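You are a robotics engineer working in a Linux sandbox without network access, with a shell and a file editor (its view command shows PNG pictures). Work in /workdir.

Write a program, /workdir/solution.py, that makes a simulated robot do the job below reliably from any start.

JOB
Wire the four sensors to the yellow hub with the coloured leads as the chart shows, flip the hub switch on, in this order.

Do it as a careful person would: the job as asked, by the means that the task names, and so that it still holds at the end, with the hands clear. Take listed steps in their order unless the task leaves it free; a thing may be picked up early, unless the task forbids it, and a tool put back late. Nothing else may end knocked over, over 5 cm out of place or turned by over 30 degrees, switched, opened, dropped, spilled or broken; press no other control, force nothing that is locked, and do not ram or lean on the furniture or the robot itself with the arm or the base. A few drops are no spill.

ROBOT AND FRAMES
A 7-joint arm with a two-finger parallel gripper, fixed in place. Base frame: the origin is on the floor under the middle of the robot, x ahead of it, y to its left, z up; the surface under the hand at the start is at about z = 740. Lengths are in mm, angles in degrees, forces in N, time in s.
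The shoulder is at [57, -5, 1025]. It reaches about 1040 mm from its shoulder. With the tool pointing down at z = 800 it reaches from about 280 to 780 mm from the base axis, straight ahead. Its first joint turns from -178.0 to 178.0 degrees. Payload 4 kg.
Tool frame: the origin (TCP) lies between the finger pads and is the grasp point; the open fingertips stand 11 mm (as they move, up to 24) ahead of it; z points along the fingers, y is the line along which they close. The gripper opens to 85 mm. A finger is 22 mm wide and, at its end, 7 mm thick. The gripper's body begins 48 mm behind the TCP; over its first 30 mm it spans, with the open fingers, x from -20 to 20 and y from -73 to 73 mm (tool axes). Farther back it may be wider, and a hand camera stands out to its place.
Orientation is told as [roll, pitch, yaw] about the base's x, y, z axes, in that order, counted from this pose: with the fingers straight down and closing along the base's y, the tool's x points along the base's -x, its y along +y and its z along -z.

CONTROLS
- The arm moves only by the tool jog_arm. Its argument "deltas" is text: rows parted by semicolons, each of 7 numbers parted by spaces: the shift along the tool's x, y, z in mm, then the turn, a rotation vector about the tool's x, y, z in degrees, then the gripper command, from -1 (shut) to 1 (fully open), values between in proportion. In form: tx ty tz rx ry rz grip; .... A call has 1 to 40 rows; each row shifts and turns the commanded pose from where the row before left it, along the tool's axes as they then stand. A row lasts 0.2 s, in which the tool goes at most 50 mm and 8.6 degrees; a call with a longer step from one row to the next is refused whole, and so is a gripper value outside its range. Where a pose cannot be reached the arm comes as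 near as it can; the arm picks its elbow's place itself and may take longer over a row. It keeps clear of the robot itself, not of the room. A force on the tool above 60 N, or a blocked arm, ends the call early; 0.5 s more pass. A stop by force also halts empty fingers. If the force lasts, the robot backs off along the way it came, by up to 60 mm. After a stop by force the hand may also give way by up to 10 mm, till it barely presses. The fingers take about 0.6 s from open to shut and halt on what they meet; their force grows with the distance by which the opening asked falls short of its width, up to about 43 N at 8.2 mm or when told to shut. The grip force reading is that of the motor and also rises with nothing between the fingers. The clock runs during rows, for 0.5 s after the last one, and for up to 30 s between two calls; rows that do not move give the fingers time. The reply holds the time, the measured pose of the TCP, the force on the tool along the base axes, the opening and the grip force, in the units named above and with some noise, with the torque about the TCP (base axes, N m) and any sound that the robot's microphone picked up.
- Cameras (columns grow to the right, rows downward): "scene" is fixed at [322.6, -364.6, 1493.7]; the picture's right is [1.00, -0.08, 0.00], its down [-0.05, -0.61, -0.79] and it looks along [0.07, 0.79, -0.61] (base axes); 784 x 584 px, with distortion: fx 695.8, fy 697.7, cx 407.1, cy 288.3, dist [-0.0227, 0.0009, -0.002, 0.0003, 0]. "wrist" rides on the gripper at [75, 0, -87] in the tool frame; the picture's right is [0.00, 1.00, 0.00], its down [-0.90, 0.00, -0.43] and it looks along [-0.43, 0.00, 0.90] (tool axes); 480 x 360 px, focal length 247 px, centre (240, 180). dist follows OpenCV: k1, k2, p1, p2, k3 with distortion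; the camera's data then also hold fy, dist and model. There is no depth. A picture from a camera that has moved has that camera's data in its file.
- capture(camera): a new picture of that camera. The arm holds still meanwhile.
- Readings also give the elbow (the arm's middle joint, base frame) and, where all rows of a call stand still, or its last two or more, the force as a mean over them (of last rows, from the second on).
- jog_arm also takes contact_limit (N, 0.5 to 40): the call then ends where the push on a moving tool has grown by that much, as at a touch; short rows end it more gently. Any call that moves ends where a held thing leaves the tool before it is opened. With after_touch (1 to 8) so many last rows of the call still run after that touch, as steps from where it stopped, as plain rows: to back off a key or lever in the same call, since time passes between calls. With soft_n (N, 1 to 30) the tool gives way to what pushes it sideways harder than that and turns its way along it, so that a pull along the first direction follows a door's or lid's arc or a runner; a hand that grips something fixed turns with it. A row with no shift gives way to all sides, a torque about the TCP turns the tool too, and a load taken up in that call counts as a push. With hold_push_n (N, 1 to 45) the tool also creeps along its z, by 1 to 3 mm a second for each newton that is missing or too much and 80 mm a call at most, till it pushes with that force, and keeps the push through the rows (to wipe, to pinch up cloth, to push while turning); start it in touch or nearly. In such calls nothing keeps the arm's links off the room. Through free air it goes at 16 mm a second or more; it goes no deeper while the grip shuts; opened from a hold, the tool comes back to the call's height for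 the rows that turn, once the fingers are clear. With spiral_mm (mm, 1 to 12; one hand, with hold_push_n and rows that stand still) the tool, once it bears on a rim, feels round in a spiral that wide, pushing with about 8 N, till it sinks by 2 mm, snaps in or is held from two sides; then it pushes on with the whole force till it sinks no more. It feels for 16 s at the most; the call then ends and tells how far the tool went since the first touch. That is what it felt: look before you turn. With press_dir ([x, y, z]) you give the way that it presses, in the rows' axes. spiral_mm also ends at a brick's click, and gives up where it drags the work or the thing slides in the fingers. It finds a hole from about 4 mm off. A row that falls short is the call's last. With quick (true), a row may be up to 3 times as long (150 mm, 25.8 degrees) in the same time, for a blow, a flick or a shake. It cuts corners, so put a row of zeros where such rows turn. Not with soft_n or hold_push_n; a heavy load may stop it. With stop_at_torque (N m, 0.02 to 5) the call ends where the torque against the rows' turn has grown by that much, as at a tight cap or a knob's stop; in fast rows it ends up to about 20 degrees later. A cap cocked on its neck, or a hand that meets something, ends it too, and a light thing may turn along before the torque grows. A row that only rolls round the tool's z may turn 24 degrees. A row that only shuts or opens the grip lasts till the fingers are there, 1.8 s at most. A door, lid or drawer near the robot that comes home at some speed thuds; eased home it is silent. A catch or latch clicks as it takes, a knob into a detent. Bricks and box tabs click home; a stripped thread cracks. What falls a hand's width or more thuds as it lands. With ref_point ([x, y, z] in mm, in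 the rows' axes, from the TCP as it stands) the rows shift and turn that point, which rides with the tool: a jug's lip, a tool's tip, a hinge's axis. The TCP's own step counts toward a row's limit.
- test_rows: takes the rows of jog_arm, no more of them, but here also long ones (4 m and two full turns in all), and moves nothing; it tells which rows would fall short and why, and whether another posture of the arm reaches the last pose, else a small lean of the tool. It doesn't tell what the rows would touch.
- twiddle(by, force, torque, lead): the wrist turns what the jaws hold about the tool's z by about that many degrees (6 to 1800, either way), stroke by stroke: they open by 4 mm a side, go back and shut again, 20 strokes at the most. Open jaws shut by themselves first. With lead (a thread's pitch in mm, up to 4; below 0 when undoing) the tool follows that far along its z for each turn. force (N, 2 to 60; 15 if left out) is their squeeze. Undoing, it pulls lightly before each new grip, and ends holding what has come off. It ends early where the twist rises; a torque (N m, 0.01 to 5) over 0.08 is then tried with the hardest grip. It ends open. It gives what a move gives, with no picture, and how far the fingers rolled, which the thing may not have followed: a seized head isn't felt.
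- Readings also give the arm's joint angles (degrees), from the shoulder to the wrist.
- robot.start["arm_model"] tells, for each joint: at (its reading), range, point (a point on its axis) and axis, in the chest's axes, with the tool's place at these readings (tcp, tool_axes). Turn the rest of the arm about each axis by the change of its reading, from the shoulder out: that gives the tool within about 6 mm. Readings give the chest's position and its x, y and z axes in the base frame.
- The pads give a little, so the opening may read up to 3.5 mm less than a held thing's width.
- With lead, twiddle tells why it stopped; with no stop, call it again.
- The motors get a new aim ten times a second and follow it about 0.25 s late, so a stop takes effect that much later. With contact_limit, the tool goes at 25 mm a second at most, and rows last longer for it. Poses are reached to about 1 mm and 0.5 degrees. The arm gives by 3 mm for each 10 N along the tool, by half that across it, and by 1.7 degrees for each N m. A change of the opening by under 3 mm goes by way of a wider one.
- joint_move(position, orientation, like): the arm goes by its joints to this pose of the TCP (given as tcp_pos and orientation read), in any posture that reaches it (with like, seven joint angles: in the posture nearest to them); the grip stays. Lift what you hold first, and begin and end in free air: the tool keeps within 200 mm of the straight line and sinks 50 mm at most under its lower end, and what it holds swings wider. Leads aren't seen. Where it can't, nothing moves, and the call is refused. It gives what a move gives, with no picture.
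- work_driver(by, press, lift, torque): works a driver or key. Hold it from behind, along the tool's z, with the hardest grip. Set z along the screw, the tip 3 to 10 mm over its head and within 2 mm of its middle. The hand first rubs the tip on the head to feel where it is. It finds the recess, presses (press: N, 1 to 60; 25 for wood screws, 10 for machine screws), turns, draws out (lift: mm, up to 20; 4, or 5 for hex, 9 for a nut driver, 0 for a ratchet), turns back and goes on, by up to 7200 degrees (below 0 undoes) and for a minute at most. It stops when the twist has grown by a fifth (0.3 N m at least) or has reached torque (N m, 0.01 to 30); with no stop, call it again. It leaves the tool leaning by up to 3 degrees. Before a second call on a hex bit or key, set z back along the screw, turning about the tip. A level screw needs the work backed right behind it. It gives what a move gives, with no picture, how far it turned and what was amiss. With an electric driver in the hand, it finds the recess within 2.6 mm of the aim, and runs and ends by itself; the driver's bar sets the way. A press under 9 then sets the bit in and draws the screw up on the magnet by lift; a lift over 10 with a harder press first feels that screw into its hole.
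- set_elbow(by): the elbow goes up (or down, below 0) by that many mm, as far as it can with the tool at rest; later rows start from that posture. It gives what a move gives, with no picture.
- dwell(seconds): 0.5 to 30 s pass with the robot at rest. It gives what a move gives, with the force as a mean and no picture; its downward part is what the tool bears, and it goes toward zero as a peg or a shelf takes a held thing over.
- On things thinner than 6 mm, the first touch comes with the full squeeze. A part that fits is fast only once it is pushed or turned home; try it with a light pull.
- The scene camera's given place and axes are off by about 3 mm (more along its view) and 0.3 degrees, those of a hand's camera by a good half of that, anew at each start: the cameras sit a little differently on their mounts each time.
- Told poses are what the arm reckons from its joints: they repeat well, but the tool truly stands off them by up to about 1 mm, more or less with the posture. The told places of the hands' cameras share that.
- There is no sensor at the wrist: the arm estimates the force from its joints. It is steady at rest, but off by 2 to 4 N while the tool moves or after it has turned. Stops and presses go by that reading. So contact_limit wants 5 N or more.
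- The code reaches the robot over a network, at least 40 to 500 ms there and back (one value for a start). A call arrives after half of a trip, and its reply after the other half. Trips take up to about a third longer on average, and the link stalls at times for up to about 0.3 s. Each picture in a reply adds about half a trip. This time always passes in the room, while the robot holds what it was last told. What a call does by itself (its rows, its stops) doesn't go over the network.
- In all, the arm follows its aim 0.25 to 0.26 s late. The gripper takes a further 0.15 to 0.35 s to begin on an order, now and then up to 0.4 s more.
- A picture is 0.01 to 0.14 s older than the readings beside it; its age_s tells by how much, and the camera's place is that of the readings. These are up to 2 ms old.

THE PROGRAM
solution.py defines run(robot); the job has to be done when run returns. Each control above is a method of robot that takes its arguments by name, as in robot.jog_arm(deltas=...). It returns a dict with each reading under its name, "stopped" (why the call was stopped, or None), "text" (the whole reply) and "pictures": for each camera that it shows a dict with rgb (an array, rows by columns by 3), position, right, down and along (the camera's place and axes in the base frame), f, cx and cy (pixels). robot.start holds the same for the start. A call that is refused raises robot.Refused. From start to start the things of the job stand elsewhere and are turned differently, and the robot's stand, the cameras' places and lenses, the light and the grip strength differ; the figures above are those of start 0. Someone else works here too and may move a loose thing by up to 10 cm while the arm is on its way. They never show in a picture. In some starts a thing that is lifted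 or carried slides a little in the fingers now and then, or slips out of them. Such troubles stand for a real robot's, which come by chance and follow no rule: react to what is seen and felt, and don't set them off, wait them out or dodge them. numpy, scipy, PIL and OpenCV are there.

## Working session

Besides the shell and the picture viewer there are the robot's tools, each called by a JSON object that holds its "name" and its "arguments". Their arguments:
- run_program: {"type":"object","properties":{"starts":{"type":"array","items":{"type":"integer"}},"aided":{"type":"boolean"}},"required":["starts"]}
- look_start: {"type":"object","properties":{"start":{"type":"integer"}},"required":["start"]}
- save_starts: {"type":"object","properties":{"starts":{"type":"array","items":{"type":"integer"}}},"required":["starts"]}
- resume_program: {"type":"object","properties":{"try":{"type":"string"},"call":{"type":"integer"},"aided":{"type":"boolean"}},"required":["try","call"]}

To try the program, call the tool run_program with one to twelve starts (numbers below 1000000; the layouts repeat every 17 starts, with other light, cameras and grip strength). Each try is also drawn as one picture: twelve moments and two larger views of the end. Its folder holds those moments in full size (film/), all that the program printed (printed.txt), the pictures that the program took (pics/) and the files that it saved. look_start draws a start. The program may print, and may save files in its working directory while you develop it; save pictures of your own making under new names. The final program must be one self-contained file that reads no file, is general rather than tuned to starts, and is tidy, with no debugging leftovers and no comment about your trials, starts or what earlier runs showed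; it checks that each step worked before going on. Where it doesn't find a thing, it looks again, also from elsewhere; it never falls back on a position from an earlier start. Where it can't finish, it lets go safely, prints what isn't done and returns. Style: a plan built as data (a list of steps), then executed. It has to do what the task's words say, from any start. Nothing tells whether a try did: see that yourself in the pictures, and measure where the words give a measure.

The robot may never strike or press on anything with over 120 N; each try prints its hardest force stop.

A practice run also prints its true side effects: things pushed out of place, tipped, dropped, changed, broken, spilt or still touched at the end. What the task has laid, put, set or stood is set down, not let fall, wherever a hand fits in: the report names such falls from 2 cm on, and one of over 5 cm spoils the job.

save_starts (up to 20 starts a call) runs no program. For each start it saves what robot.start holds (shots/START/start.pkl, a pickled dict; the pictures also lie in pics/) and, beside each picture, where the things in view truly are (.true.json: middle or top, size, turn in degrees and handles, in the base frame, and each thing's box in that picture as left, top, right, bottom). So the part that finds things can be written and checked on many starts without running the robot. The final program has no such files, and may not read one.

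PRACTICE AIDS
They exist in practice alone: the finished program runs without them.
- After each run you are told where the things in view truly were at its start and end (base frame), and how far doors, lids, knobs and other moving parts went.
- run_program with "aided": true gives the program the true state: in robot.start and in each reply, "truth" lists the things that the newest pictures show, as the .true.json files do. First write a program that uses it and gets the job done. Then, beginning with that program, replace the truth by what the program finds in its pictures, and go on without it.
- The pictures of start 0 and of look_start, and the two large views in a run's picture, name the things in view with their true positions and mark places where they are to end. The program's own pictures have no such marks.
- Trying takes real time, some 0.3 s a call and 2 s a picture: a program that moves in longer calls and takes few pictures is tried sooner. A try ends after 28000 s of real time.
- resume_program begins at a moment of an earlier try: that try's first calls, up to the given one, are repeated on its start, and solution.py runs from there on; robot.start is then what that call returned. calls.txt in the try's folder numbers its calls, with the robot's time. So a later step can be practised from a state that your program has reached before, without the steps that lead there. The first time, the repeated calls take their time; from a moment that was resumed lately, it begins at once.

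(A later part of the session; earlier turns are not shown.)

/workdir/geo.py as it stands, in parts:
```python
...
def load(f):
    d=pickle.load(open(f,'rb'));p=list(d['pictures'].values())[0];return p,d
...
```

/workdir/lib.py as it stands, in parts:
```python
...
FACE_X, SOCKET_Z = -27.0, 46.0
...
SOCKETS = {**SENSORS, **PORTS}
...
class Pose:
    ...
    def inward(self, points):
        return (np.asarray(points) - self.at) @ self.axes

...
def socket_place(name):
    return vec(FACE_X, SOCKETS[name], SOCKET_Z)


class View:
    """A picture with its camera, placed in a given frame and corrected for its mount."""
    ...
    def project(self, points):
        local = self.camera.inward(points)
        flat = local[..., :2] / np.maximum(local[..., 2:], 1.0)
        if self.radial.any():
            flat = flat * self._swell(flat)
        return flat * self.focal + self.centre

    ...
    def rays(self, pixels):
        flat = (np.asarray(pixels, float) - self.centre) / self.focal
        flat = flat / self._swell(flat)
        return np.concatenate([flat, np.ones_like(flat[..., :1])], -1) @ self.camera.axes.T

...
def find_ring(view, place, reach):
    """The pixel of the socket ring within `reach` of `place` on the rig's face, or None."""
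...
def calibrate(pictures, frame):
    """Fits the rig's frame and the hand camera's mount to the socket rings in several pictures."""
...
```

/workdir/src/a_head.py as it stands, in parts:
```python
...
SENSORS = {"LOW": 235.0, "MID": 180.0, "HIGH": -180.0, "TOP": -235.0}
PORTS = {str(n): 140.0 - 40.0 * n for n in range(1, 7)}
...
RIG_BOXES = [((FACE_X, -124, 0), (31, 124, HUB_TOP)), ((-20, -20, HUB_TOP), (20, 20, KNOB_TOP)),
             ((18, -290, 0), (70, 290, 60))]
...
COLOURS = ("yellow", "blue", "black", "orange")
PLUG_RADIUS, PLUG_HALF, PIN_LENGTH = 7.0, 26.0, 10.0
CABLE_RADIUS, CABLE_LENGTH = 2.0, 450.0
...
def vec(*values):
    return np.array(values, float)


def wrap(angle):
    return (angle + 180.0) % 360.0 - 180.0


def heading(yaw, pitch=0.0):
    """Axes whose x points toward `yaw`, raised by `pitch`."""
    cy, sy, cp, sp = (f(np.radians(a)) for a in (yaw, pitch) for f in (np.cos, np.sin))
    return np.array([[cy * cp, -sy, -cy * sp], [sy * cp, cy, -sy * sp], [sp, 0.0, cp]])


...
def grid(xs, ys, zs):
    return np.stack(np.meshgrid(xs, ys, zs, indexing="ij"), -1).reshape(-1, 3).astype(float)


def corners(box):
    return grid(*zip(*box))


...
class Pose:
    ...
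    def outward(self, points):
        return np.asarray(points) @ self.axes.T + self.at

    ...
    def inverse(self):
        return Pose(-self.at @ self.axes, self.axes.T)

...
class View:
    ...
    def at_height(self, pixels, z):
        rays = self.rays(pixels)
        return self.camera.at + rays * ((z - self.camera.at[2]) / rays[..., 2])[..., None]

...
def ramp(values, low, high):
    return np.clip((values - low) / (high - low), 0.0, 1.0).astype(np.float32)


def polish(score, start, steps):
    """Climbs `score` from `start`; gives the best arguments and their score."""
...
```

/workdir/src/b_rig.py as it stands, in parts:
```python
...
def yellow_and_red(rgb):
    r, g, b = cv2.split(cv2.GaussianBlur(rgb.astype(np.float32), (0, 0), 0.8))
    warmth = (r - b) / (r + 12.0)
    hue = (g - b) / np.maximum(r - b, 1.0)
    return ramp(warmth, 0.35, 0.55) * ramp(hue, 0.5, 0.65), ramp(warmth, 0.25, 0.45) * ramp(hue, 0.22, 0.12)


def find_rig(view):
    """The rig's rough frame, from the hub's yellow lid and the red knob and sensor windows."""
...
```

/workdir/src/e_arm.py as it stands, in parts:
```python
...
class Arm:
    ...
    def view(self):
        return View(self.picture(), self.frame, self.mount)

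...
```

{"name": "run_program", "arguments": {"starts": [0,22,10,11,12,31], "aided": true}}

```text
start 0: the program ran to its end; ended at 47 s after 35 calls; force stops 0; side effects: none; picture: runs/008_start0/film.png
truly, at the start (base frame, mm): yellow lead middle [115.0, 454.0, 743.0]; yellow plug middle [204.0, 549.0, 747.0], turned -55.0 degrees; yellow plug middle [236.0, 505.0, 747.0], turned -55.0 degrees; black lead middle [332.0, 182.0, 743.0]; black plug middle [364.0, 308.0, 747.0], turned -25.0 degrees; black plug middle [413.0, 285.0, 747.0], turned -25.0 degrees; orange lead middle [436.0, 142.0, 743.0]; orange plug middle [494.0, 260.0, 747.0], turned -39.0 degrees; orange plug middle [536.0, 226.0, 747.0], turned -39.0 degrees; blue lead middle [287.0, 331.0, 743.0]; blue plug middle [344.0, 448.0, 747.0], turned -38.0 degrees; blue plug middle [386.0, 415.0, 747.0], turned -38.0 degrees; hub switch middle [454.0, 454.0, 831.0], turned to 0.0 degrees (shut 0.0, open 90.0)
truly, at the end (base frame, mm): yellow lead middle [115.0, 454.0, 743.0]; yellow plug middle [204.0, 549.0, 747.0], turned -55.0 degrees; yellow plug middle [236.0, 505.0, 747.0], turned -55.0 degrees; black lead middle [332.0, 182.0, 743.0]; black plug middle [364.0, 308.0, 747.0], turned -25.0 degrees; black plug middle [413.0, 285.0, 747.0], turned -25.0 degrees; orange lead middle [436.0, 142.0, 743.0]; orange plug middle [494.0, 260.0, 747.0], turned -39.0 degrees; orange plug middle [536.0, 226.0, 747.0], turned -39.0 degrees; blue lead middle [287.0, 331.0, 743.0]; blue plug middle [344.0, 448.0, 747.0], turned -38.0 degrees; blue plug middle [386.0, 415.0, 747.0], turned -38.0 degrees; hub switch middle [454.0, 454.0, 831.0], turned to 0.0 degrees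 (shut 0.0, open 90.0); wiring chart middle [654.0, 542.0, 873.0], turned -47.0 degrees
truly, parts that move: hub switch turns from 0 (shut) to 90 (open) degrees: 0 at the start, 0 to 0 on the way, 0 at the end
True [  73. -153.  -81.  -86.] [ 116. -108.  -28.  -17.]

start 22: the program ran to its end; ended at 50 s after 36 calls; force stops 0; side effects: none; picture: runs/008_start22/film.png
truly, at the start (base frame, mm): yellow lead middle [301.0, 48.0, 744.0]; yellow plug middle [400.0, 134.0, 747.0], turned -61.0 degrees; yellow plug middle [426.0, 86.0, 747.0], turned -62.0 degrees; black lead middle [342.0, -169.0, 743.0]; black plug middle [467.0, -132.0, 747.0], turned -86.0 degrees; black plug middle [471.0, -186.0, 747.0], turned -86.0 degrees; orange lead middle [415.0, -298.0, 743.0]; orange plug middle [541.0, -262.0, 747.0], turned -86.0 degrees; orange plug middle [545.0, -316.0, 747.0], turned -86.0 degrees; blue lead middle [391.0, 21.0, 743.0]; blue plug middle [519.0, 45.0, 747.0], turned -91.0 degrees; blue plug middle [518.0, -9.0, 747.0], turned -91.0 degrees; hub switch middle [592.0, -50.0, 831.0], turned to 0.0 degrees (shut 0.0, open 90.0)
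truly, at the end (base frame, mm): yellow lead middle [301.0, 48.0, 744.0]; yellow plug middle [400.0, 134.0, 747.0], turned -61.0 degrees; yellow plug middle [426.0, 86.0, 747.0], turned -62.0 degrees; black lead middle [342.0, -169.0, 743.0]; black plug middle [467.0, -132.0, 747.0], turned -86.0 degrees; black plug middle [471.0, -186.0, 747.0], turned -86.0 degrees; orange lead middle [415.0, -298.0, 743.0]; orange plug middle [541.0, -262.0, 747.0], turned -86.0 degrees; orange plug middle [545.0, -316.0, 747.0], turned -86.0 degrees; blue lead middle [391.0, 21.0, 743.0]; blue plug middle [519.0, 45.0, 747.0], turned -91.0 degrees; blue plug middle [518.0, -9.0, 747.0], turned -91.0 degrees; hub switch middle [592.0, -50.0, 831.0], turned to 0.0 degrees (shut 0.0, open 90.0); wiring chart middle [800.0, -108.0, 873.0], turned -93.0 degrees
truly, parts that move: hub switch turns from 0 (shut) to 90 (open) degrees: 0 at the start, 0 to 0 on the way, 0 at the end
True [  86. -158.  -78.  -88.] [ 126. -105.  -17.   -5.]

start 10: the program ran to its end; ended at 54 s after 35 calls; force stops 0; side effects: none; picture: runs/008_start10/film.png
truly, at the start (base frame, mm): yellow lead middle [350.0, 170.0, 744.0]; yellow plug middle [481.0, 208.0, 747.0], turned -82.0 degrees; yellow plug middle [472.0, 161.0, 747.0], turned -85.0 degrees; black lead middle [363.0, -109.0, 743.0]; black plug middle [482.0, -55.0, 747.0], turned -77.0 degrees; black plug middle [493.0, -108.0, 747.0], turned -77.0 degrees; orange lead middle [371.0, -224.0, 743.0]; orange plug middle [498.0, -193.0, 747.0], turned -88.0 degrees; orange plug middle [500.0, -247.0, 747.0], turned -88.0 degrees; blue lead middle [391.0, 79.0, 743.0]; blue plug middle [517.0, 41.0, 747.0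], turned -117.0 degrees; blue plug middle [491.0, -6.0, 747.0], turned -119.0 degrees; hub switch middle [592.0, 0.0, 831.0], turned to 0.0 degrees (shut 0.0, open 90.0)
truly, at the end (base frame, mm): yellow lead middle [350.0, 170.0, 744.0]; yellow plug middle [481.0, 208.0, 747.0], turned -82.0 degrees; yellow plug middle [472.0, 161.0, 747.0], turned -85.0 degrees; black lead middle [363.0, -109.0, 743.0]; black plug middle [482.0, -55.0, 747.0], turned -77.0 degrees; black plug middle [493.0, -108.0, 747.0], turned -77.0 degrees; orange lead middle [371.0, -224.0, 743.0]; orange plug middle [498.0, -193.0, 747.0], turned -88.0 degrees; orange plug middle [500.0, -247.0, 747.0], turned -88.0 degrees; blue lead middle [391.0, 79.0, 743.0]; blue plug middle [517.0, 41.0, 747.0], turned -117.0 degrees; blue plug middle [491.0, -6.0, 747.0], turned -119.0 degrees; hub switch middle [592.0, 0.0, 831.0], turned to 0.0 degrees (shut 0.0, open 90.0); wiring chart middle [792.0, 16.0, 873.0], turned -87.0 degrees
truly, parts that move: hub switch turns from 0 (shut) to 90 (open) degrees: 0 at the start, 0 to 0 on the way, 0 at the end
True [  91. -164.  -74.  -94.] [ 127. -106.  -21.    1.]

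start 11: the program ran to its end; ended at 50 s after 37 calls; force stops 0; side effects: none; picture: runs/008_start11/film.png
truly, at the start (base frame, mm): yellow lead middle [243.0, 539.0, 743.0]; yellow plug middle [332.0, 636.0, 747.0], turned -54.0 degrees; yellow plug middle [363.0, 592.0, 747.0], turned -54.0 degrees; black lead middle [432.0, 269.0, 743.0]; black plug middle [491.0, 386.0, 747.0], turned -39.0 degrees; black plug middle [533.0, 352.0, 747.0], turned -39.0 degrees; orange lead middle [622.0, 207.0, 743.0]; orange plug middle [643.0, 336.0, 747.0], turned -21.0 degrees; orange plug middle [694.0, 317.0, 747.0], turned -21.0 degrees; blue lead middle [350.0, 374.0, 743.0]; blue plug middle [409.0, 491.0, 747.0], turned -39.0 degrees; blue plug middle [451.0, 457.0, 747.0], turned -39.0 degrees; hub switch middle [525.0, 525.0, 831.0], turned to 0.0 degrees (shut 0.0, open 90.0)
truly, at the end (base frame, mm): yellow lead middle [243.0, 539.0, 743.0]; yellow plug middle [332.0, 636.0, 747.0], turned -54.0 degrees; yellow plug middle [363.0, 592.0, 747.0], turned -54.0 degrees; black lead middle [432.0, 269.0, 743.0]; black plug middle [491.0, 386.0, 747.0], turned -39.0 degrees; black plug middle [533.0, 352.0, 747.0], turned -39.0 degrees; orange lead middle [622.0, 207.0, 743.0]; orange plug middle [643.0, 336.0, 747.0], turned -21.0 degrees; orange plug middle [694.0, 317.0, 747.0], turned -21.0 degrees; blue lead middle [350.0, 374.0, 743.0]; blue plug middle [409.0, 491.0, 747.0], turned -39.0 degrees; blue plug middle [451.0, 457.0, 747.0], turned -39.0 degrees; hub switch middle [525.0, 525.0, 831.0], turned to 0.0 degrees (shut 0.0, open 90.0); wiring chart middle [673.0, 656.0, 873.0], turned -45.0 degrees
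truly, parts that move: hub switch turns from 0 (shut) to 90 (open) degrees: 0 at the start, 0 to 0 on the way, 0 at the end
True [  45. -146.  -90.  -69.] [  99. -116.  -36.   -6.]

start 12: the program ran to its end; ended at 45 s after 35 calls; force stops 0; side effects: none; picture: runs/008_start12/film.png
truly, at the start (base frame, mm): yellow lead middle [101.0, 446.0, 743.0]; yellow plug middle [223.0, 493.0, 747.0], turned -81.0 degrees; yellow plug middle [232.0, 439.0, 747.0], turned -81.0 degrees; black lead middle [355.0, 269.0, 743.0]; black plug middle [424.0, 380.0, 747.0], turned -44.0 degrees; black plug middle [463.0, 342.0, 747.0], turned -44.0 degrees; orange lead middle [384.0, 164.0, 743.0]; orange plug middle [473.0, 259.0, 747.0], turned -55.0 degrees; orange plug middle [504.0, 215.0, 747.0], turned -55.0 degrees; blue lead middle [292.0, 364.0, 743.0]; blue plug middle [340.0, 486.0, 747.0], turned -33.0 degrees; blue plug middle [385.0, 456.0, 747.0], turned -33.0 degrees; hub switch middle [489.0, 489.0, 831.0], turned to 0.0 degrees (shut 0.0, open 90.0)
truly, at the end (base frame, mm): yellow lead middle [101.0, 446.0, 743.0]; yellow plug middle [223.0, 493.0, 747.0], turned -81.0 degrees; yellow plug middle [232.0, 439.0, 747.0], turned -81.0 degrees; black lead middle [355.0, 269.0, 743.0]; black plug middle [424.0, 380.0, 747.0], turned -44.0 degrees; black plug middle [463.0, 342.0, 747.0], turned -44.0 degrees; orange lead middle [384.0, 164.0, 743.0]; orange plug middle [473.0, 259.0, 747.0], turned -55.0 degrees; orange plug middle [504.0, 215.0, 747.0], turned -55.0 degrees; blue lead middle [292.0, 364.0, 743.0]; blue plug middle [340.0, 486.0, 747.0], turned -33.0 degrees; blue plug middle [385.0, 456.0, 747.0], turned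 -33.0 degrees; hub switch middle [489.0, 489.0, 831.0], turned to 0.0 degrees (shut 0.0, open 90.0); wiring chart middle [667.0, 582.0, 873.0], turned -46.0 degrees
truly, parts that move: hub switch turns from 0 (shut) to 90 (open) degrees: 0 at the start, 0 to 0 on the way, 0 at the end
True [  62. -149.  -86.  -76.] [ 107. -109.  -36.  -11.]

start 31: the program ran to its end; ended at 48 s after 34 calls; force stops 0; side effects: none; picture: runs/008_start31/film.png
truly, at the start (base frame, mm): yellow lead middle [158.0, 466.0, 743.0]; yellow plug middle [261.0, 546.0, 747.0], turned -64.0 degrees; yellow plug middle [285.0, 497.0, 747.0], turned -64.0 degrees; black lead middle [313.0, 282.0, 743.0]; black plug middle [407.0, 372.0, 747.0], turned -58.0 degrees; black plug middle [436.0, 326.0, 747.0], turned -58.0 degrees; orange lead middle [397.0, 151.0, 743.0]; orange plug middle [450.0, 271.0, 747.0], turned -36.0 degrees; orange plug middle [494.0, 239.0, 747.0], turned -36.0 degrees; blue lead middle [356.0, 344.0, 748.0]; blue plug middle [371.0, 473.0, 747.0], turned -17.0 degrees; blue plug middle [422.0, 457.0, 747.0], turned -17.0 degrees; hub switch middle [489.0, 489.0, 831.0], turned to 0.0 degrees (shut 0.0, open 90.0)
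truly, at the end (base frame, mm): yellow lead middle [158.0, 466.0, 743.0]; yellow plug middle [261.0, 546.0, 747.0], turned -64.0 degrees; yellow plug middle [285.0, 497.0, 747.0], turned -64.0 degrees; black lead middle [313.0, 282.0, 743.0]; black plug middle [407.0, 372.0, 747.0], turned -58.0 degrees; black plug middle [436.0, 326.0, 747.0], turned -58.0 degrees; orange lead middle [397.0, 151.0, 743.0]; orange plug middle [450.0, 271.0, 747.0], turned -36.0 degrees; orange plug middle [494.0, 239.0, 747.0], turned -36.0 degrees; blue lead middle [356.0, 344.0, 748.0]; blue plug middle [371.0, 473.0, 747.0], turned -17.0 degrees; blue plug middle [422.0, 457.0, 747.0], turned -17.0 degrees; hub switch middle [489.0, 489.0, 831.0], turned to 0.0 degrees (shut 0.0, open 90.0); wiring chart middle [656.0, 618.0, 873.0], turned -48.0 degrees
truly, parts that move: hub switch turns from 0 (shut) to 90 (open) degrees: 0 at the start, 0 to 0 on the way, 0 at the end
True [  62. -150.  -86.  -77.] [ 108. -110.  -35.  -12.]
```

```bash
cd /workdir; cat > t3.py <<'E'
import lib,pickle,json,numpy as np,time,glob
from lib import *
np.set_printoptions(suppress=True,linewidth=200,precision=2)
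ims=[]
for f in sorted(glob.glob('runs/008*/survey.pkl')):
    P,Q,at,ax,T=pickle.load(open(f,'rb'))
    sw=np.array([x for x in T if x['name']=='hub switch'][0]['pivot'])
    fr,m=calibrate(P[1:9],Pose(at,ax))
    print(f[5:16],fr.inward(sw),round(np.degrees(np.arctan2(fr.axes[1,0],fr.axes[0,0])),2),m.at,Rotation.from_matrix(m.axes).as_rotvec(degrees=True))
    res=[];E={}
    for p in P[1:9]:
        v=View(p,fr,m);r=[]
        for s in SOCKETS:
            px=find_ring(v,socket_place(s),3)
            if px is not None:
                r.append(px-v.project(socket_place(s)));d=v.rays(px);q=v.camera.at+d*(FACE_X-v.camera.at[0])/d[0];E.setdefault(s,[]).append((q-socket_place(s))[1:])
        res.append((len(r),round(float(np.abs(r).max()),1) if r else None))
    print('  ',res);print('  ',' '.join(f'{k}{np.round(np.mean(v,0),1)}' for k,v in E.items()))
    ims.append(P[10]['rgb'][:,:,::-1])
cv2.imwrite('v/a.png',np.vstack([np.hstack(ims[:3]),np.hstack(ims[3:])]))
E
python3 t3.py
```

```text
008_start0/ [ 0.94  0.28 82.09] 44.99 [-2.48 -1.88  1.35] [ 0.13  0.08 -0.05]
   [(10, 0.2), (6, 0.2), (3, 0.7), (6, 0.4), (3, 0.9), (6, 0.2), (4, 1.9), (6, 0.7)]
   LOW[-0.2  0.1] MID[-0.1  0.1] HIGH[0.2 0.1] TOP[ 0.2 -0.1] 1[-0.4 -0.1] 2[-0.1  0. ] 3[0. 0.] 4[ 0. -0.] 5[ 0.2 -0.1] 6[0.  0.1]
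008_start10 [ 0.77  0.24 81.2 ] -0.04 [-0.45 -2.34  0.19] [-0.03  0.05  0.05]
   [(10, 0.1), (6, 0.5), (4, 1.3), (7, 0.8), (3, 0.3), (6, 0.2), (3, 0.3), (6, 0.2)]
   LOW[-0.1  0.1] MID[-0.1 -0. ] HIGH[0.  0.1] TOP[0.2 0.1] 1[-0.  -0.2] 2[-0.  -0.1] 3[0.  0.1] 4[0.  0.1] 5[-0.1 -0. ] 6[ 0.3 -0.1]
008_start11 [ 1.01 -1.11 80.56] 45.12 [-1.38  1.2  -3.51] [-0.04 -0.22 -0.13]
   [(10, 0.1), (6, 0.4), (3, 0.1), (6, 0.4), (3, 0.6), (7, 0.6), (3, 0.6), (6, 0.1)]
   LOW[-0.3  0.1] MID[0.1 0. ] HIGH[0.1 0.1] TOP[0.  0.1] 1[ 0.1 -0.1] 2[-0.  -0.1] 3[ 0. -0.] 4[0. 0.] 5[-0. -0.] 6[ 0.1 -0. ]
008_start12 [-0.27  1.49 80.98] 44.94 [-2.01 -1.9   3.38] [-0.08  0.04  0.04]
   [(10, 0.2), (6, 0.2), (3, 0.3), (6, 0.4), (3, 0.3), (7, 1.5), (4, 1.7), (6, 0.4)]
   LOW[-0.1 -0. ] MID[-0.  0.] HIGH[-0.   0.1] TOP[-0.   0.1] 1[-0.3 -0.1] 2[ 0.1 -0.1] 3[0. 0.] 4[0.  0.1] 5[ 0.1 -0.1] 6[-0.1 -0. ]
008_start22 [ 0.26 -0.59 81.06] -0.0 [ 1.18 -0.65  1.48] [ 0.05  0.13 -0.02]
   [(10, 0.2), (6, 0.2), (4, 1.9), (6, 0.2), (3, 1.5), (6, 0.4), (3, 2.3), (6, 0.4)]
   LOW[-0.1  0. ] MID[-0.1  0.1] HIGH[0.1 0.1] TOP[0.1 0.1] 1[-0.  -0.1] 2[-0.1 -0.2] 3[-0.  0.] 4[-0. -0.] 5[-0. -0.] 6[ 0.3 -0. ]
008_start31 [ 0.83 -0.37 81.55] 45.07 [-1.95  2.24  4.  ] [-0.06  0.37 -0.2 ]
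   [(10, 0.4), (6, 0.7), (3, 0.9), (7, 2.6), (3, 0.4), (7, 0.5), (3, 0.5), (6, 0.9)]
   LOW[-0.5  0.1] MID[-0.2  0.1] HIGH[0.3 0. ] TOP[0.7 0.1] 1[-0.2 -0.1] 2[-0.3 -0.2] 3[0.  0.1] 4[ 0.1 -0. ] 5[-0.  -0.1] 6[0. 0.]
```

View /workdir/v/a.png

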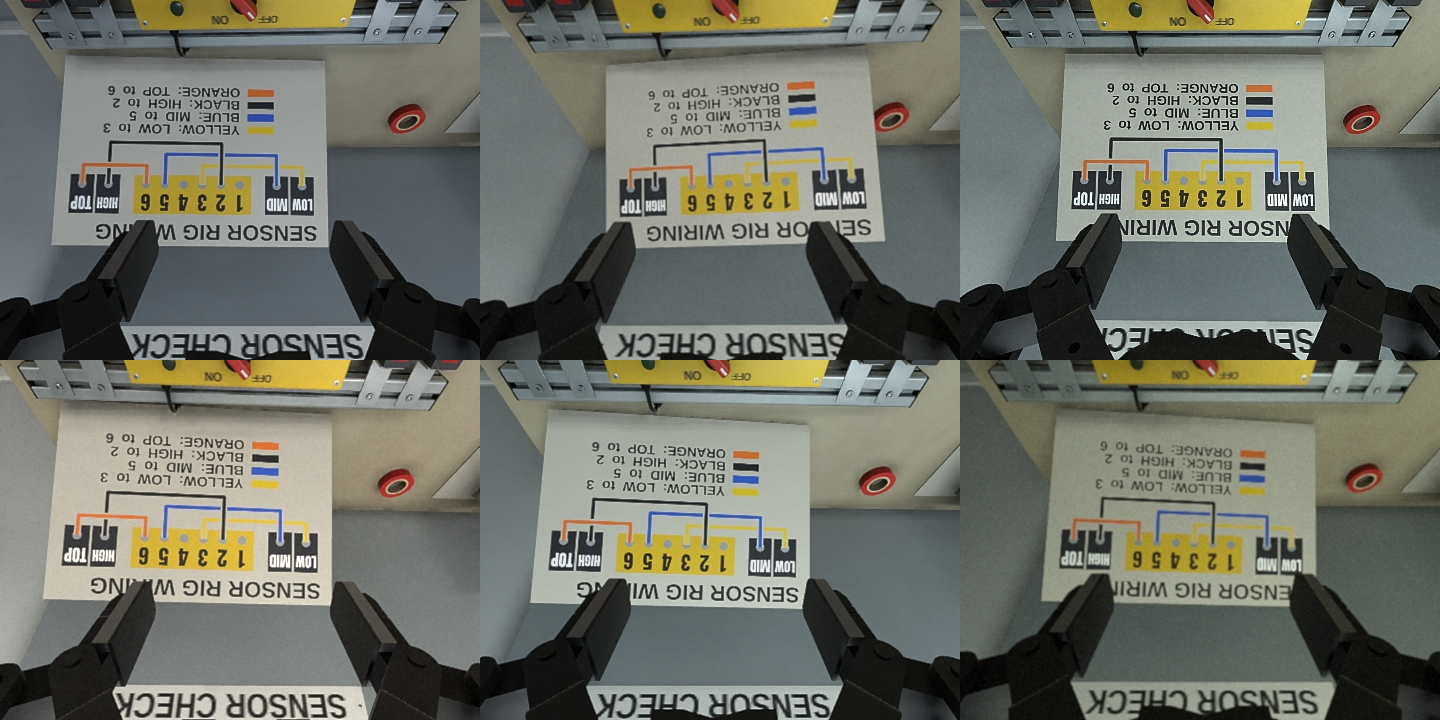

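```bash
cd /workdir; cat > src/c_chart.py <<'E'
# ---------------------------------------------------------------- reading the chart

# The share of the paper's red, green and blue that each ink takes away.
INKS = {"yellow": (-0.1, 0.08, 0.7), "blue": (0.7, 0.5, 0.0), "black": (0.7, 0.7, 0.7), "orange": (-0.1, 0.4, 0.7)}
# Where the diagram draws each socket, in widths of its yellow hub, to the left of that hub's middle.
TERMINALS = {"LOW": 0.948, "MID": 0.733, "HIGH": -0.733, "TOP": -0.948,
             **{name: y / 250.0 for name, y in PORTS.items()}}
CHART_PLANE = Pose(vec(200, 0, 133), heading(0, -35))


def ink_below(sheet, middle, along, name, size):
    """The colour of the wire that leaves the diagram's socket `name` downward, or None."""
    down = vec(-along[1], along[0])
    strip = (middle - TERMINALS[name] * size * along + np.linspace(-0.06, 0.06, 19)[None, :, None] * size * along
             + np.linspace(0.1, 0.3, 32)[:, None, None] * size * down)
    strip = cv2.remap(sheet, strip.astype(np.float32), None, cv2.INTER_LINEAR)
    paper = strip[strip.min(2) >= np.percentile(strip.min(2), 80)].mean(0)
    taken = 1.0 - strip / np.maximum(paper, 1.0)
    edge = np.flatnonzero(np.median(taken.max(2), axis=1) < 0.25)
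    if len(edge) == 0 or not 2 < edge[0] < 26:
        return None
    wire = ndimage.uniform_filter1d(taken[edge[0] + 2:edge[0] + 6].mean(0), 3, axis=0)
    wire = wire[np.linalg.norm(wire, axis=1).argmax()]
    if np.linalg.norm(wire) < 0.25:
        return None
    return max(INKS, key=lambda colour: np.dot(wire, INKS[colour]) / np.linalg.norm(INKS[colour]))


def read_wiring(view):
    """The chart's wiring as {colour: (sensor, hub port)}, or None if it is not all legible."""
    points = np.arange(350, -350, -1)[None, :, None] * Y + np.arange(220, -80, -1)[:, None, None] * Z
    sheet = view.sample(view.rgb.astype(np.float32), CHART_PLANE.outward(points))
    block = ndimage.binary_fill_holes(yellow_and_red(sheet)[0] > 0.5).astype(np.uint8)
    block = cv2.morphologyEx(cv2.morphologyEx(block, cv2.MORPH_CLOSE, np.ones((1, 15))),
                             cv2.MORPH_OPEN, np.ones((25, 25)))
    outlines = cv2.findContours(block, cv2.RETR_EXTERNAL, cv2.CHAIN_APPROX_SIMPLE)[0]
    for outline in sorted(outlines, key=cv2.contourArea, reverse=True):
        box = cv2.boxPoints(cv2.minAreaRect(outline)).astype(float)
        side = max(box[1] - box[0], box[2] - box[1], key=np.linalg.norm)
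        size = np.linalg.norm(side)
        inks = {name: ink_below(sheet, box.mean(0), side * np.sign(side[0]) / size, name, size) for name in TERMINALS}
        wiring = {colour: tuple(name for name in TERMINALS if inks[name] == colour) for colour in COLOURS}
        if all(len(ends) == 2 and ends[0] in SENSORS and ends[1] in PORTS for ends in wiring.values()):
            return wiring
    return None


E
cat > src/d_leads.py <<'E'
# ---------------------------------------------------------------- the hand's shape

def fingertip(opening):
    """How far the fingertips stand ahead of the TCP; they swing forward as they close."""
    return np.sqrt(57.5 ** 2 - (opening / 2 - 5.7) ** 2) - 33.3


def hand_boxes(opening):
    """Boxes in the tool's frame round the fingers and their links."""
    tip, pad = fingertip(opening), opening / 2
    parts = [(11, pad, pad + 8, 0, 38), (9, pad, pad + 13, 8, 22), (9, pad, pad + 17, 22, 38),
             (14, pad, pad + 32, 38, 58), (20, pad, pad + 15, 38, 58), (20, 0.6 * pad, pad + 15, 50, 90),
             (14, pad, max(pad + 32, 62), 58, 100)]
    return [((-half, min(side * inner, side * outer), tip - top), (half, max(side * inner, side * outer), tip - foot))
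            for half, inner, outer, foot, top in parts for side in (-1, 1)]


PALM_BOX = ((-38, -44, -150), (38, 44, -62))
CAMERA_BOX = ((30, -25, -125), (100, 25, -70))
WRIST_BOX = ((-47, -47, -350), (85, 47, -130))


def gap_to_boxes(points, boxes):
    """Each point's distance from the nearest box."""
    low, high = np.array(boxes, float).transpose(1, 0, 2)
    outside = np.maximum(np.maximum(low - points[:, None], points[:, None] - high), 0.0)
    return np.linalg.norm(outside, axis=2).min(1)


# ---------------------------------------------------------------- seeing the leads

@dataclass
class Plug:
    colour: str
    at: np.ndarray
    yaw: float
    pitch: float = 0.0
    quality: float = 1.0

    @property
    def pose(self):
        return Pose(self.at, heading(self.yaw, self.pitch))


def plug_pattern():
    """Points on and round a plug, weighted by whether its colour belongs there."""
    groups = [(grid(np.linspace(-13, 4, 7), (-5.5, -3, 0, 3, 5.5), [0]), 0.65),
              (grid((-24, -21, -18), (-2.5, 0, 2.5), [0]), 0.2),
              (grid((-38, -34, -30), [0], [0]), 0.15),
              (grid(np.linspace(-13, 4, 7), (-9.5, 9.5), [0]), -0.45),
              (grid((-34, -30, -26, -22), (-7, 7), [0]), -0.3),
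              (grid((10, 12), (-4, 0, 4), [5]), -0.25)]
    points = np.vstack([group for group, _ in groups])
    body = len(groups[0][0])
    points[:body, 2] = 0.6 * np.sqrt(PLUG_RADIUS ** 2 - points[:body, 1] ** 2) * (np.abs(points[:body, 1]) < 4)
    return points, np.concatenate([np.full(len(group), weight / len(group)) for group, weight in groups])


PLUG_POINTS, PLUG_WEIGHTS = plug_pattern()


class LeadView:
    """A hand camera's view, with how much each pixel looks like each lead."""

    def __init__(self, view, hand, opening):
        self.view = view
        hidden = np.zeros(view.rgb.shape[:2], np.uint8)
        shapes = [hand.outward(corners(box)) for box in hand_boxes(opening) + [((-38, -44, -75), (38, 44, -55))]]
        for shape in shapes + [corners(box) for box in RIG_BOXES + [((60, -600, 0), (300, 600, 0))]]:
            cv2.fillConvexPoly(hidden, cv2.convexHull(self._outline(shape)), 1)
        self.clear = 1.0 - cv2.dilate(hidden, np.ones((5, 5))).astype(np.float32)

        rgb = cv2.GaussianBlur(view.rgb.astype(np.float32), (0, 0), 0.7)
        bench = grid(np.arange(-260, -30, 8), np.arange(-290, 330, 8), [0])
        bench = view.sample(rgb, bench)[view.sample(self.clear, bench) > 0.99]
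        r, g, b = cv2.split(rgb / np.median(bench if len(bench) > 20 else rgb.reshape(-1, 3), axis=0))
        warmth = 3.0 * (r - b) / (r + g + b + 0.3)
        hue = (g - b) / np.maximum(r - b, 0.01)
        warm, blue = ramp(warmth, 0.2, 0.9), ramp(-warmth, 0.35, 1.05)
        light = np.maximum(np.maximum(r, g), b)
        span = 2 * int(13.0 * view.focal[0] / view.camera.at[2]) + 1
        surround = cv2.morphologyEx(np.minimum(cv2.medianBlur(light, 5), 1.1), cv2.MORPH_CLOSE, np.ones((span, span)))
        coloured = cv2.dilate(ramp(np.maximum(warm, blue), 0.2, 0.5), np.ones((span // 5 | 1,) * 2))
        self.likeness = {"yellow": warm * ramp(hue, 0.5, 0.6), "orange": warm * ramp(hue, 0.6, 0.5), "blue": blue,
                         "black": ramp(light / np.maximum(surround, 0.05), 0.85, 0.4) * (1.0 - coloured)}

    def _outline(self, shape):
        """The pixels of a convex shape's corners, cut off just in front of the camera."""
        depth = self.view.camera.inward(shape)[:, 2] - 10.0
        cuts = [a + (b - a) * da / (da - db) for a, da in zip(shape, depth) if da > 0
                for b, db in zip(shape, depth) if db < 0]
        points = np.array(list(shape[depth >= 0]) + cuts)
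        return np.round(self.view.project(points)).astype(np.int32) if len(points) else np.full((1, 2), -9, np.int32)

    def sample(self, colour, points):
        """The likeness to a lead at these points, and whether they are in clear sight."""
        return self.view.sample(self.likeness[colour], points), self.view.sample(self.clear, points)


def plug_score(views, colour, pose):
    points = pose.outward(PLUG_POINTS)
    likeness, clear = np.array([view.sample(colour, points) for view in views]).transpose(1, 0, 2)
    return PLUG_WEIGHTS @ (((likeness * clear).sum(0) + 0.003) / (clear.sum(0) + 0.01))


def fit_plug(views, colour, at, yaw):
    """Fits a plug lying on the table; with several views it may also rest on something."""
    flat, quality = polish(lambda v: plug_score(views, colour, Pose(vec(v[0], v[1], PLUG_RADIUS), heading(v[2]))),
                           vec(at[0], at[1], yaw), (2, 2, 6))
    plug = Plug(colour, vec(flat[0], flat[1], PLUG_RADIUS), wrap(flat[2]), 0.0, quality)
    if len(views) > 1:
        free, better = polish(lambda v: plug_score(views, colour, Pose(v[:3], heading(*v[3:]))),
                              vec(*plug.at, plug.yaw, 0), (1, 1, 3, 3, 8))
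        if better > quality + 0.05 and free[2] > PLUG_RADIUS + 1.5:
            plug = Plug(colour, free[:3], wrap(free[3]), free[4], better)
    return plug


def find_plugs(views, colour):
    """The loose plugs of one colour, best first."""
    spots = []
    for lead_view in views:
        scale = lead_view.view.focal[0] / lead_view.view.camera.at[2]
        bulk = cv2.GaussianBlur(lead_view.likeness[colour] * lead_view.clear, (0, 0), 4.0 * scale)
        rows, columns = np.nonzero((bulk > 0.45) & (bulk == cv2.dilate(bulk, np.ones((int(12 * scale),) * 2))))
        spots += zip(bulk[rows, columns], lead_view.view.at_height(np.column_stack([columns, rows]), PLUG_RADIUS))
    tried, plugs = [], []
    for _, spot in sorted(spots, key=lambda item: -item[0]):
        if len(tried) < 14 and all(np.linalg.norm(spot - other) > 8 for other in tried):
            tried.append(spot)
            guesses = [(spot + ahead * heading(yaw)[:, 0], yaw) for yaw in range(0, 360, 12) for ahead in (0, 6, 12)]
            plugs.append(fit_plug(views, colour, *max(
                guesses, key=lambda guess: plug_score(views, colour, Pose(guess[0], heading(guess[1]))))))
    kept = []
    for plug in sorted(plugs, key=lambda item: -item.quality):
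        body = plug.pose.outward(-6 * X)
        if plug.quality > 0.5 and all(np.linalg.norm(body - other.pose.outward(-6 * X)) > 12 for other in kept):
            kept.append(plug)
    return kept


def trace_lead(views, colour):
    """Points on a lead: each of its pixels, at the height where the other views show the lead too."""
    heights = np.arange(CABLE_RADIUS, 60.0, 1.5)
    clouds = [np.zeros((0, 3))]
    for this in views:
        pixels = np.argwhere(this.likeness[colour] * this.clear > 0.55)[:, ::-1]
        pixels = pixels[::len(pixels) // 2500 + 1]
        if len(pixels) < 20:
            continue
        points = np.stack([this.view.at_height(pixels, z) for z in heights], axis=1)
        agreement = np.mean([likeness * clear + 0.4 * (1.0 - clear) for likeness, clear in
                             (other.sample(colour, points) for other in views if other is not this)], axis=0)
        pooled = agreement[cKDTree(pixels).query(pixels, 20)[1]].mean(1)
        best = (ndimage.gaussian_filter1d(pooled, 1.0, axis=1) - 0.002 * heights).argmax(1)
        each = np.arange(len(pixels))
        clouds.append(points[each, best][agreement[each, best] > 0.38])
    return np.vstack(clouds)


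E
cat src/a_head.py src/b_rig.py src/c_chart.py src/d_leads.py > lib.py; cat > t4.py <<'E'
import lib,pickle,json,numpy as np,time,glob
from lib import *
np.set_printoptions(suppress=True,linewidth=200,precision=1)
MT=Pose(vec(75,0,-87.5),np.array([[0,1,0],[-.9026,0,-.4305],[-.4305,0,.9026]]).T)
def hand_of(p,fr): return View(p,fr).camera@MT.inverse()
COL={'yellow':(0,255,255),'blue':(255,80,0),'black':(255,255,255),'orange':(0,110,255)}
def paint(lv):
    im=sum(lv.likeness[c][...,None]*COL[c] for c in COL)
    return np.clip(im*lv.clear[...,None]+(1-lv.clear[...,None])*(lv.view.rgb[:,:,::-1]*.7+(0,50,0)),0,255).astype(np.uint8)
if __name__=='__main__':
  ims=[]
  for f in sorted(glob.glob('runs/008*/survey.pkl')):
    P,Q,at,ax,T=pickle.load(open(f,'rb'))
    fr,m=calibrate(P[1:9],Pose(at,ax))
    print(f[5:16],[read_wiring(View(p,fr,m))=={'yellow': ('LOW', '3'), 'blue': ('MID', '5'), 'black': ('HIGH', '2'), 'orange': ('TOP', '6')} for p in P[10:13]])
    t0=time.time()
    V=[LeadView(View(p,fr,m),hand_of(p,fr),85) for p in P[13:16]]
    ims.append(paint(V[1]))
    for c in COLOURS:
        tp=[(fr.inward(t['centre']),t['yaw']+90-np.degrees(np.arctan2(fr.axes[1,0],fr.axes[0,0]))) for t in T if t['name']==c+' plug']
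        o=[]
        for p in find_plugs(V,c):
            t=min(tp,key=lambda t:np.linalg.norm(t[0]-p.at));o.append(f'{p.quality:.2f}{-p.pose.inward(t[0])} {wrap(p.yaw-t[1]):.0f} {p.pitch:.0f}')
        cl=trace_lead(V,c)
        print('   ',c,' | '.join(o),len(cl),np.percentile(cl[:,2],[50,80,95,99]))
  print(time.time()-t0)
  cv2.imwrite('v/a.png',np.vstack([np.hstack(ims[:3]),np.hstack(ims[3:])]))
E
python3 t4.py
```

```text
008_start0/ [True, True, True]
    yellow 0.66[-1.3  0.6 -2.1] 2 0 | 0.66[-2.   0.9 -2.1] 1 0 1564 [ 2.   8.  15.5 27.5]
    blue 0.86[ 0.3  0.  -2.1] -0 0 | 0.86[-0.   1.  -2.1] 1 0 2432 [ 3.5  8.  12.5 15.5]
    black 0.74[-1.8  0.5 -2.1] 0 0 | 0.69[-2.3  0.3 -2.1] -1 0 3243 [ 3.5  6.5 11.  12.5]
    orange 0.82[-2.1  0.1 -2.1] -0 0 | 0.77[-2.8  0.2 -2.1] -1 0 3124 [ 3.5  6.5 12.5 17. ]
008_start10 [True, True, True]
    yellow 0.69[-0.9  0.1 -1.2] 1 0 | 0.68[-0.9 -0.1 -1.2] 1 0 1638 [ 6.5  8.  14.  18.5]
    blue 0.83[-0.  -0.2 -1.2] -0 0 | 0.81[ 0.   0.  -1.2] 2 0 1604 [ 5.   8.  14.  15.5]
    black 0.68[-2.5 -0.4 -1.2] -0 0 | 0.66[-1.7 -0.4 -1.2] -2 0 3232 [ 2.   5.   9.5 12.5]
    orange 0.79[-1.8 -0.3 -1.2] 0 0 | 0.76[-2.8 -0.4 -1.2] -1 0 2731 [ 2.   8.  12.5 17. ]
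008_start11 [True, True, True]
    yellow 0.71[-1.5  0.9 -0.6] 1 0 | 0.67[-1.9  1.1 -0.6] 2 0 1639 [ 2.   6.5 12.5 17. ]
    blue 0.91[ 0.8  1.1 -0.6] -0 0 | 0.91[ 0.4  1.4 -0.6] 2 0 2991 [ 2.   6.5 11.  14. ]
    black 0.76[-1.3  0.5 -0.6] 0 0 | 0.72[-1.2  0.5 -0.6] -1 0 3756 [ 2.   5.   9.5 11. ]
    orange 0.70[-0.8  0.3 -0.6] -1 0 | 0.57[-2.3  2.7 -0.6] 2 0 2093 [ 2.   6.5 14.  17. ]
008_start12 [True, True, True]
    yellow 0.67[-0.1 -0.5 -1. ] -0 0 | 0.63[ 0.8 -1.2 -1. ] 0 0 1254 [ 6.5  9.5 15.5 21.5]
    blue 0.87[ 0.6 -1.2 -1. ] 1 0 | 0.84[ 0.8 -1.5 -1. ] -1 0 2345 [ 2.   8.  12.5 15.5]
    black 0.75[-0.9 -2.1 -1. ] 0 0 3494 [ 2.   6.5  9.5 11. ]
    orange 0.86[-0.9 -2.3 -1. ] -1 0 | 0.85[-0.2 -1.9 -1. ] -0 0 2788 [ 5.   8.  12.5 17. ]
008_start22 [True, True, True]
    yellow 0.71[-0.4  0.8 -1.1] 2 0 | 0.71[ 0.4  1.2 -1.1] 1 0 1934 [ 6.5  8.  15.5 20. ]
    blue 0.79[ 1.1  0.9 -1.1] 1 0 | 0.79[ 1.3  0.6 -1.1] 0 0 1738 [ 5.   8.  14.  15.5]
    black 0.73[-0.3 -0.3 -1.1] -0 0 | 0.68[-1.  -0.4 -1.1] -2 0 | 0.51[-119.3 -246.2   -1.1] 180 0 | 0.51[-594.2  -73.1   -1.1] -110 0 3812 [ 2.   6.5 11.  12.5]
    orange 0.78[-0.8 -0.  -1.1] -1 0 | 0.76[-0.6 -0.1 -1.1] -0 0 2630 [ 3.5  6.5 12.5 18.5]
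008_start31 [True, True, True]
    yellow 0.61[-2.5  0.9 -1.5] -0 0 | 0.59[-2.4 -0.1 -1.5] -0 0 997 [ 8.  11.  15.5 18.5]
    blue 0.78[ 0.1  1.3 -1.5] 0 0 | 0.77[ 0.2  0.4 -1.5] -1 0 2247 [ 9.5 14.  18.5 20. ]
    black 0.70[-2.1  0.1 -1.5] -2 0 2600 [ 5.   8.  11.  15.5]
    orange 0.78[-1.9  0.  -1.5] 0 0 | 0.77[-2.4  0.6 -1.5] -0 0 2484 [ 6.5  9.5 12.5 15.5]
0.9168226718902588
```

View /workdir/v/a.png

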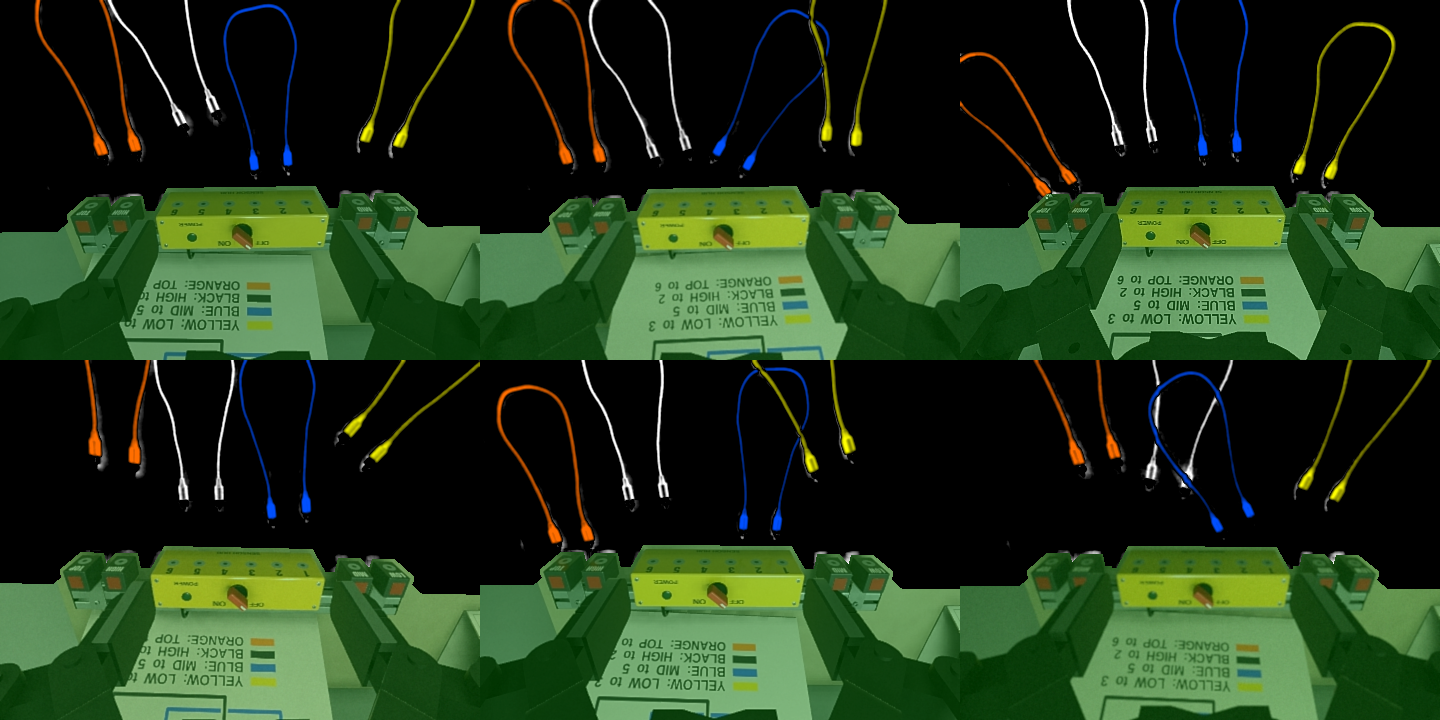

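```bash
cd /workdir; python3 - <<'E'
s=open('src/d_leads.py').read()
a=s.index("        warm, blue = ramp(warmth");b=s.index("    def _outline")
s=s[:a]+'''        wide, narrow = (np.ones((2 * int(half * view.focal[0] / view.camera.at[2]) + 1,) * 2) for half in (13, 2.6))
        warm, cool = (cv2.morphologyEx(np.maximum(sign * warmth, 0), cv2.MORPH_TOPHAT, wide) for sign in (1, -1))
        self.likeness = {"yellow": ramp(warm, 0.12, 0.62) * ramp(hue, 0.5, 0.6),
                         "orange": ramp(warm, 0.15, 0.9) * ramp(hue, 0.6, 0.5), "blue": ramp(cool, 0.15, 0.9)}
        coloured = ramp(sum(self.likeness.values()), 0.25, 0.55)
        light = np.maximum(np.maximum(r, g), b)
        surround = cv2.morphologyEx(np.minimum(cv2.medianBlur(light, 5), 1.1), cv2.MORPH_CLOSE, wide)
        dark = ramp(light / np.maximum(surround, 0.05), 0.85, 0.4) * (1.0 - cv2.dilate(coloured, narrow))
        self.likeness["black"] = cv2.morphologyEx(dark, cv2.MORPH_CLOSE, narrow)
        self.in_sight = {colour: self.clear * np.clip(1.0 - coloured + 3.0 * self.likeness[colour], 0.0, 1.0)
                         for colour in COLOURS}

'''+s[b:]
s=s.replace("self.view.sample(self.clear, points)\n","self.view.sample(self.in_sight[colour], points)\n")
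s=s.replace("(bulk > 0.45)","(bulk > 0.42)").replace("this.clear > 0.55","this.clear > 0.48")
open('src/d_leads.py','w').write(s)
E
cat src/a_head.py src/b_rig.py src/c_chart.py src/d_leads.py > lib.py; cat > t5.py <<'E'
from t4 import *
acc={c:[] for c in COLOURS};ims=[]
for d in sorted(glob.glob('runs/00[45]_*')):
    L=lambda n:pickle.load(open(f'{d}/{n}.pkl','rb'))
    o=L('o0');fr=find_rig(View(o['pictures']['wrist']))
    fr,m=calibrate([L(n)['pictures']['wrist'] for n in ['r0','r1','r2']+['p%d'%i for i in range(8)]],fr)
    fr.at[2]=740
    out=[]
    for i in range(8):
        r=L('p%d'%i);p=r['pictures']['wrist'];h=hand_of(p,fr)
        t=min([t for t in r['truth'] if 'plug' in t['name']],key=lambda t:np.linalg.norm((fr.inward(t['centre'])-h.at)[:2]))
        c=t['name'].split()[0];tp=Plug(c,fr.inward(t['centre']),t['yaw']+90-np.degrees(np.arctan2(fr.axes[1,0],fr.axes[0,0])))
        lv=LeadView(View(p,fr,m),h,85)
        pl=sorted(find_plugs([lv],c),key=lambda q:np.linalg.norm(q.at-tp.at))
        if not pl: out.append(c[:3]+' none');continue
        q=pl[0];e=tp.pose.inward(q.at);out.append(f'{c[:3]}{len(pl)} {q.quality:.2f} {e[0]:.1f},{e[1]:.1f},{wrap(q.yaw-tp.yaw):.0f}')
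        pts=q.pose.outward(np.arange(-45,35,.2)[None,:,None]*X+np.arange(-15,15,.2)[:,None,None]*Y-e[0]*X)
        acc[c].append(np.vstack([lv.view.sample(p['rgb'],pts)[:,:,::-1],lv.sample(c,pts)[0][...,None]*[255,255,255]]))
        if d[-2:] in('14','t5','t8') and i in(3,):ims.append(paint(lv))
    print(d[9:],' | '.join(out))
A=np.hstack([np.mean(acc[c],0) for c in COLOURS]).astype(np.uint8)
for x in range(25,1600,50):A[::6,x]=(0,0,255)
cv2.imwrite('v/a.png',np.vstack([A,cv2.resize(np.hstack(ims),(1600,400))]))
E
python3 t5.py
```

```text
start9 ora2 0.99 1.4,-0.5,0 | ora2 0.98 1.4,-1.3,0 | bla3 0.78 0.9,-2.4,-2 | bla2 0.77 -0.7,-1.3,-1 | blu2 0.99 2.5,0.0,1 | blu2 0.99 2.7,-0.8,-0 | yel2 0.99 1.6,-0.7,-1 | yel2 0.99 1.2,-0.6,-1
start1 ora2 0.97 -0.4,-1.2,0 | ora2 0.97 0.6,-1.2,1 | bla2 0.75 -1.6,-1.6,-2 | bla3 0.72 2.6,-2.4,-0 | blu3 0.99 1.1,-0.6,1 | blu2 0.99 2.7,-0.9,0 | yel2 0.99 1.6,-0.2,-1 | yel2 0.99 0.5,-1.0,-1
start13 ora2 0.97 -1.8,1.2,1 | ora2 0.98 -0.7,1.3,1 | bla3 0.83 -0.2,-0.2,2 | bla2 0.81 -0.3,-0.5,0 | blu2 0.98 0.6,0.9,1 | blu2 0.99 0.6,1.3,1 | yel2 0.99 -0.4,1.0,-1 | yel2 0.99 -0.2,1.1,1
start14 ora2 0.98 0.5,-0.7,0 | ora2 0.98 0.5,-1.1,1 | bla2 0.74 -0.7,-1.4,-2 | bla2 0.55 -16.4,0.8,0 | blu2 0.99 0.8,-1.0,-0 | blu4 0.98 1.1,-1.1,-2 | yel2 0.99 1.5,-0.2,1 | yel2 0.99 3.0,-0.8,-0
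start15 ora2 0.97 1.7,0.9,0 | ora2 0.98 0.6,0.8,2 | bla2 0.78 -1.5,0.0,-2 | bla2 0.82 -0.7,-0.6,-1 | blu2 0.99 2.1,1.0,-1 | blu2 0.98 2.5,0.3,1 | yel2 0.99 2.0,0.5,1 | yel2 0.98 0.5,0.5,0
start2 ora2 0.98 0.1,-1.1,0 | ora2 0.98 1.2,-0.8,1 | bla2 0.73 -1.8,-2.6,-3 | bla3 0.73 1.8,-2.9,-1 | blu2 0.99 1.3,-0.7,-2 | blu2 0.99 1.0,-0.2,-0 | yel2 0.99 -0.1,-1.1,0 | yel2 0.99 1.2,-1.4,-1
start3 ora2 0.98 1.0,-1.2,0 | ora2 0.98 1.4,-1.0,0 | bla2 0.78 -0.5,-0.7,-1 | bla3 0.80 0.2,-1.2,-2 | blu2 0.98 2.5,-0.8,-2 | yel2 0.99 1.2,-0.4,-1 | blu2 0.99 1.1,-1.1,-1 | yel2 0.99 1.8,-0.7,-0
start5 ora2 0.97 -0.2,-0.4,1 | ora2 0.98 0.2,-0.7,0 | bla2 0.77 -1.0,-1.2,-0 | bla2 0.80 0.6,-1.3,1 | blu2 0.99 0.0,-1.0,-2 | blu2 0.99 0.2,-0.6,1 | yel2 0.99 -1.0,0.0,0 | yel2 0.99 -1.5,-0.5,-0
start8 ora2 0.97 0.2,0.2,1 | ora2 0.98 0.9,0.1,1 | bla2 0.73 0.3,-2.1,-3 | bla2 0.70 0.4,-0.9,-1 | blu2 0.98 1.6,0.4,0 | blu2 0.98 1.1,0.3,-1 | yel2 0.99 -0.1,0.5,-1 | yel2 0.99 0.6,-0.4,-0
```

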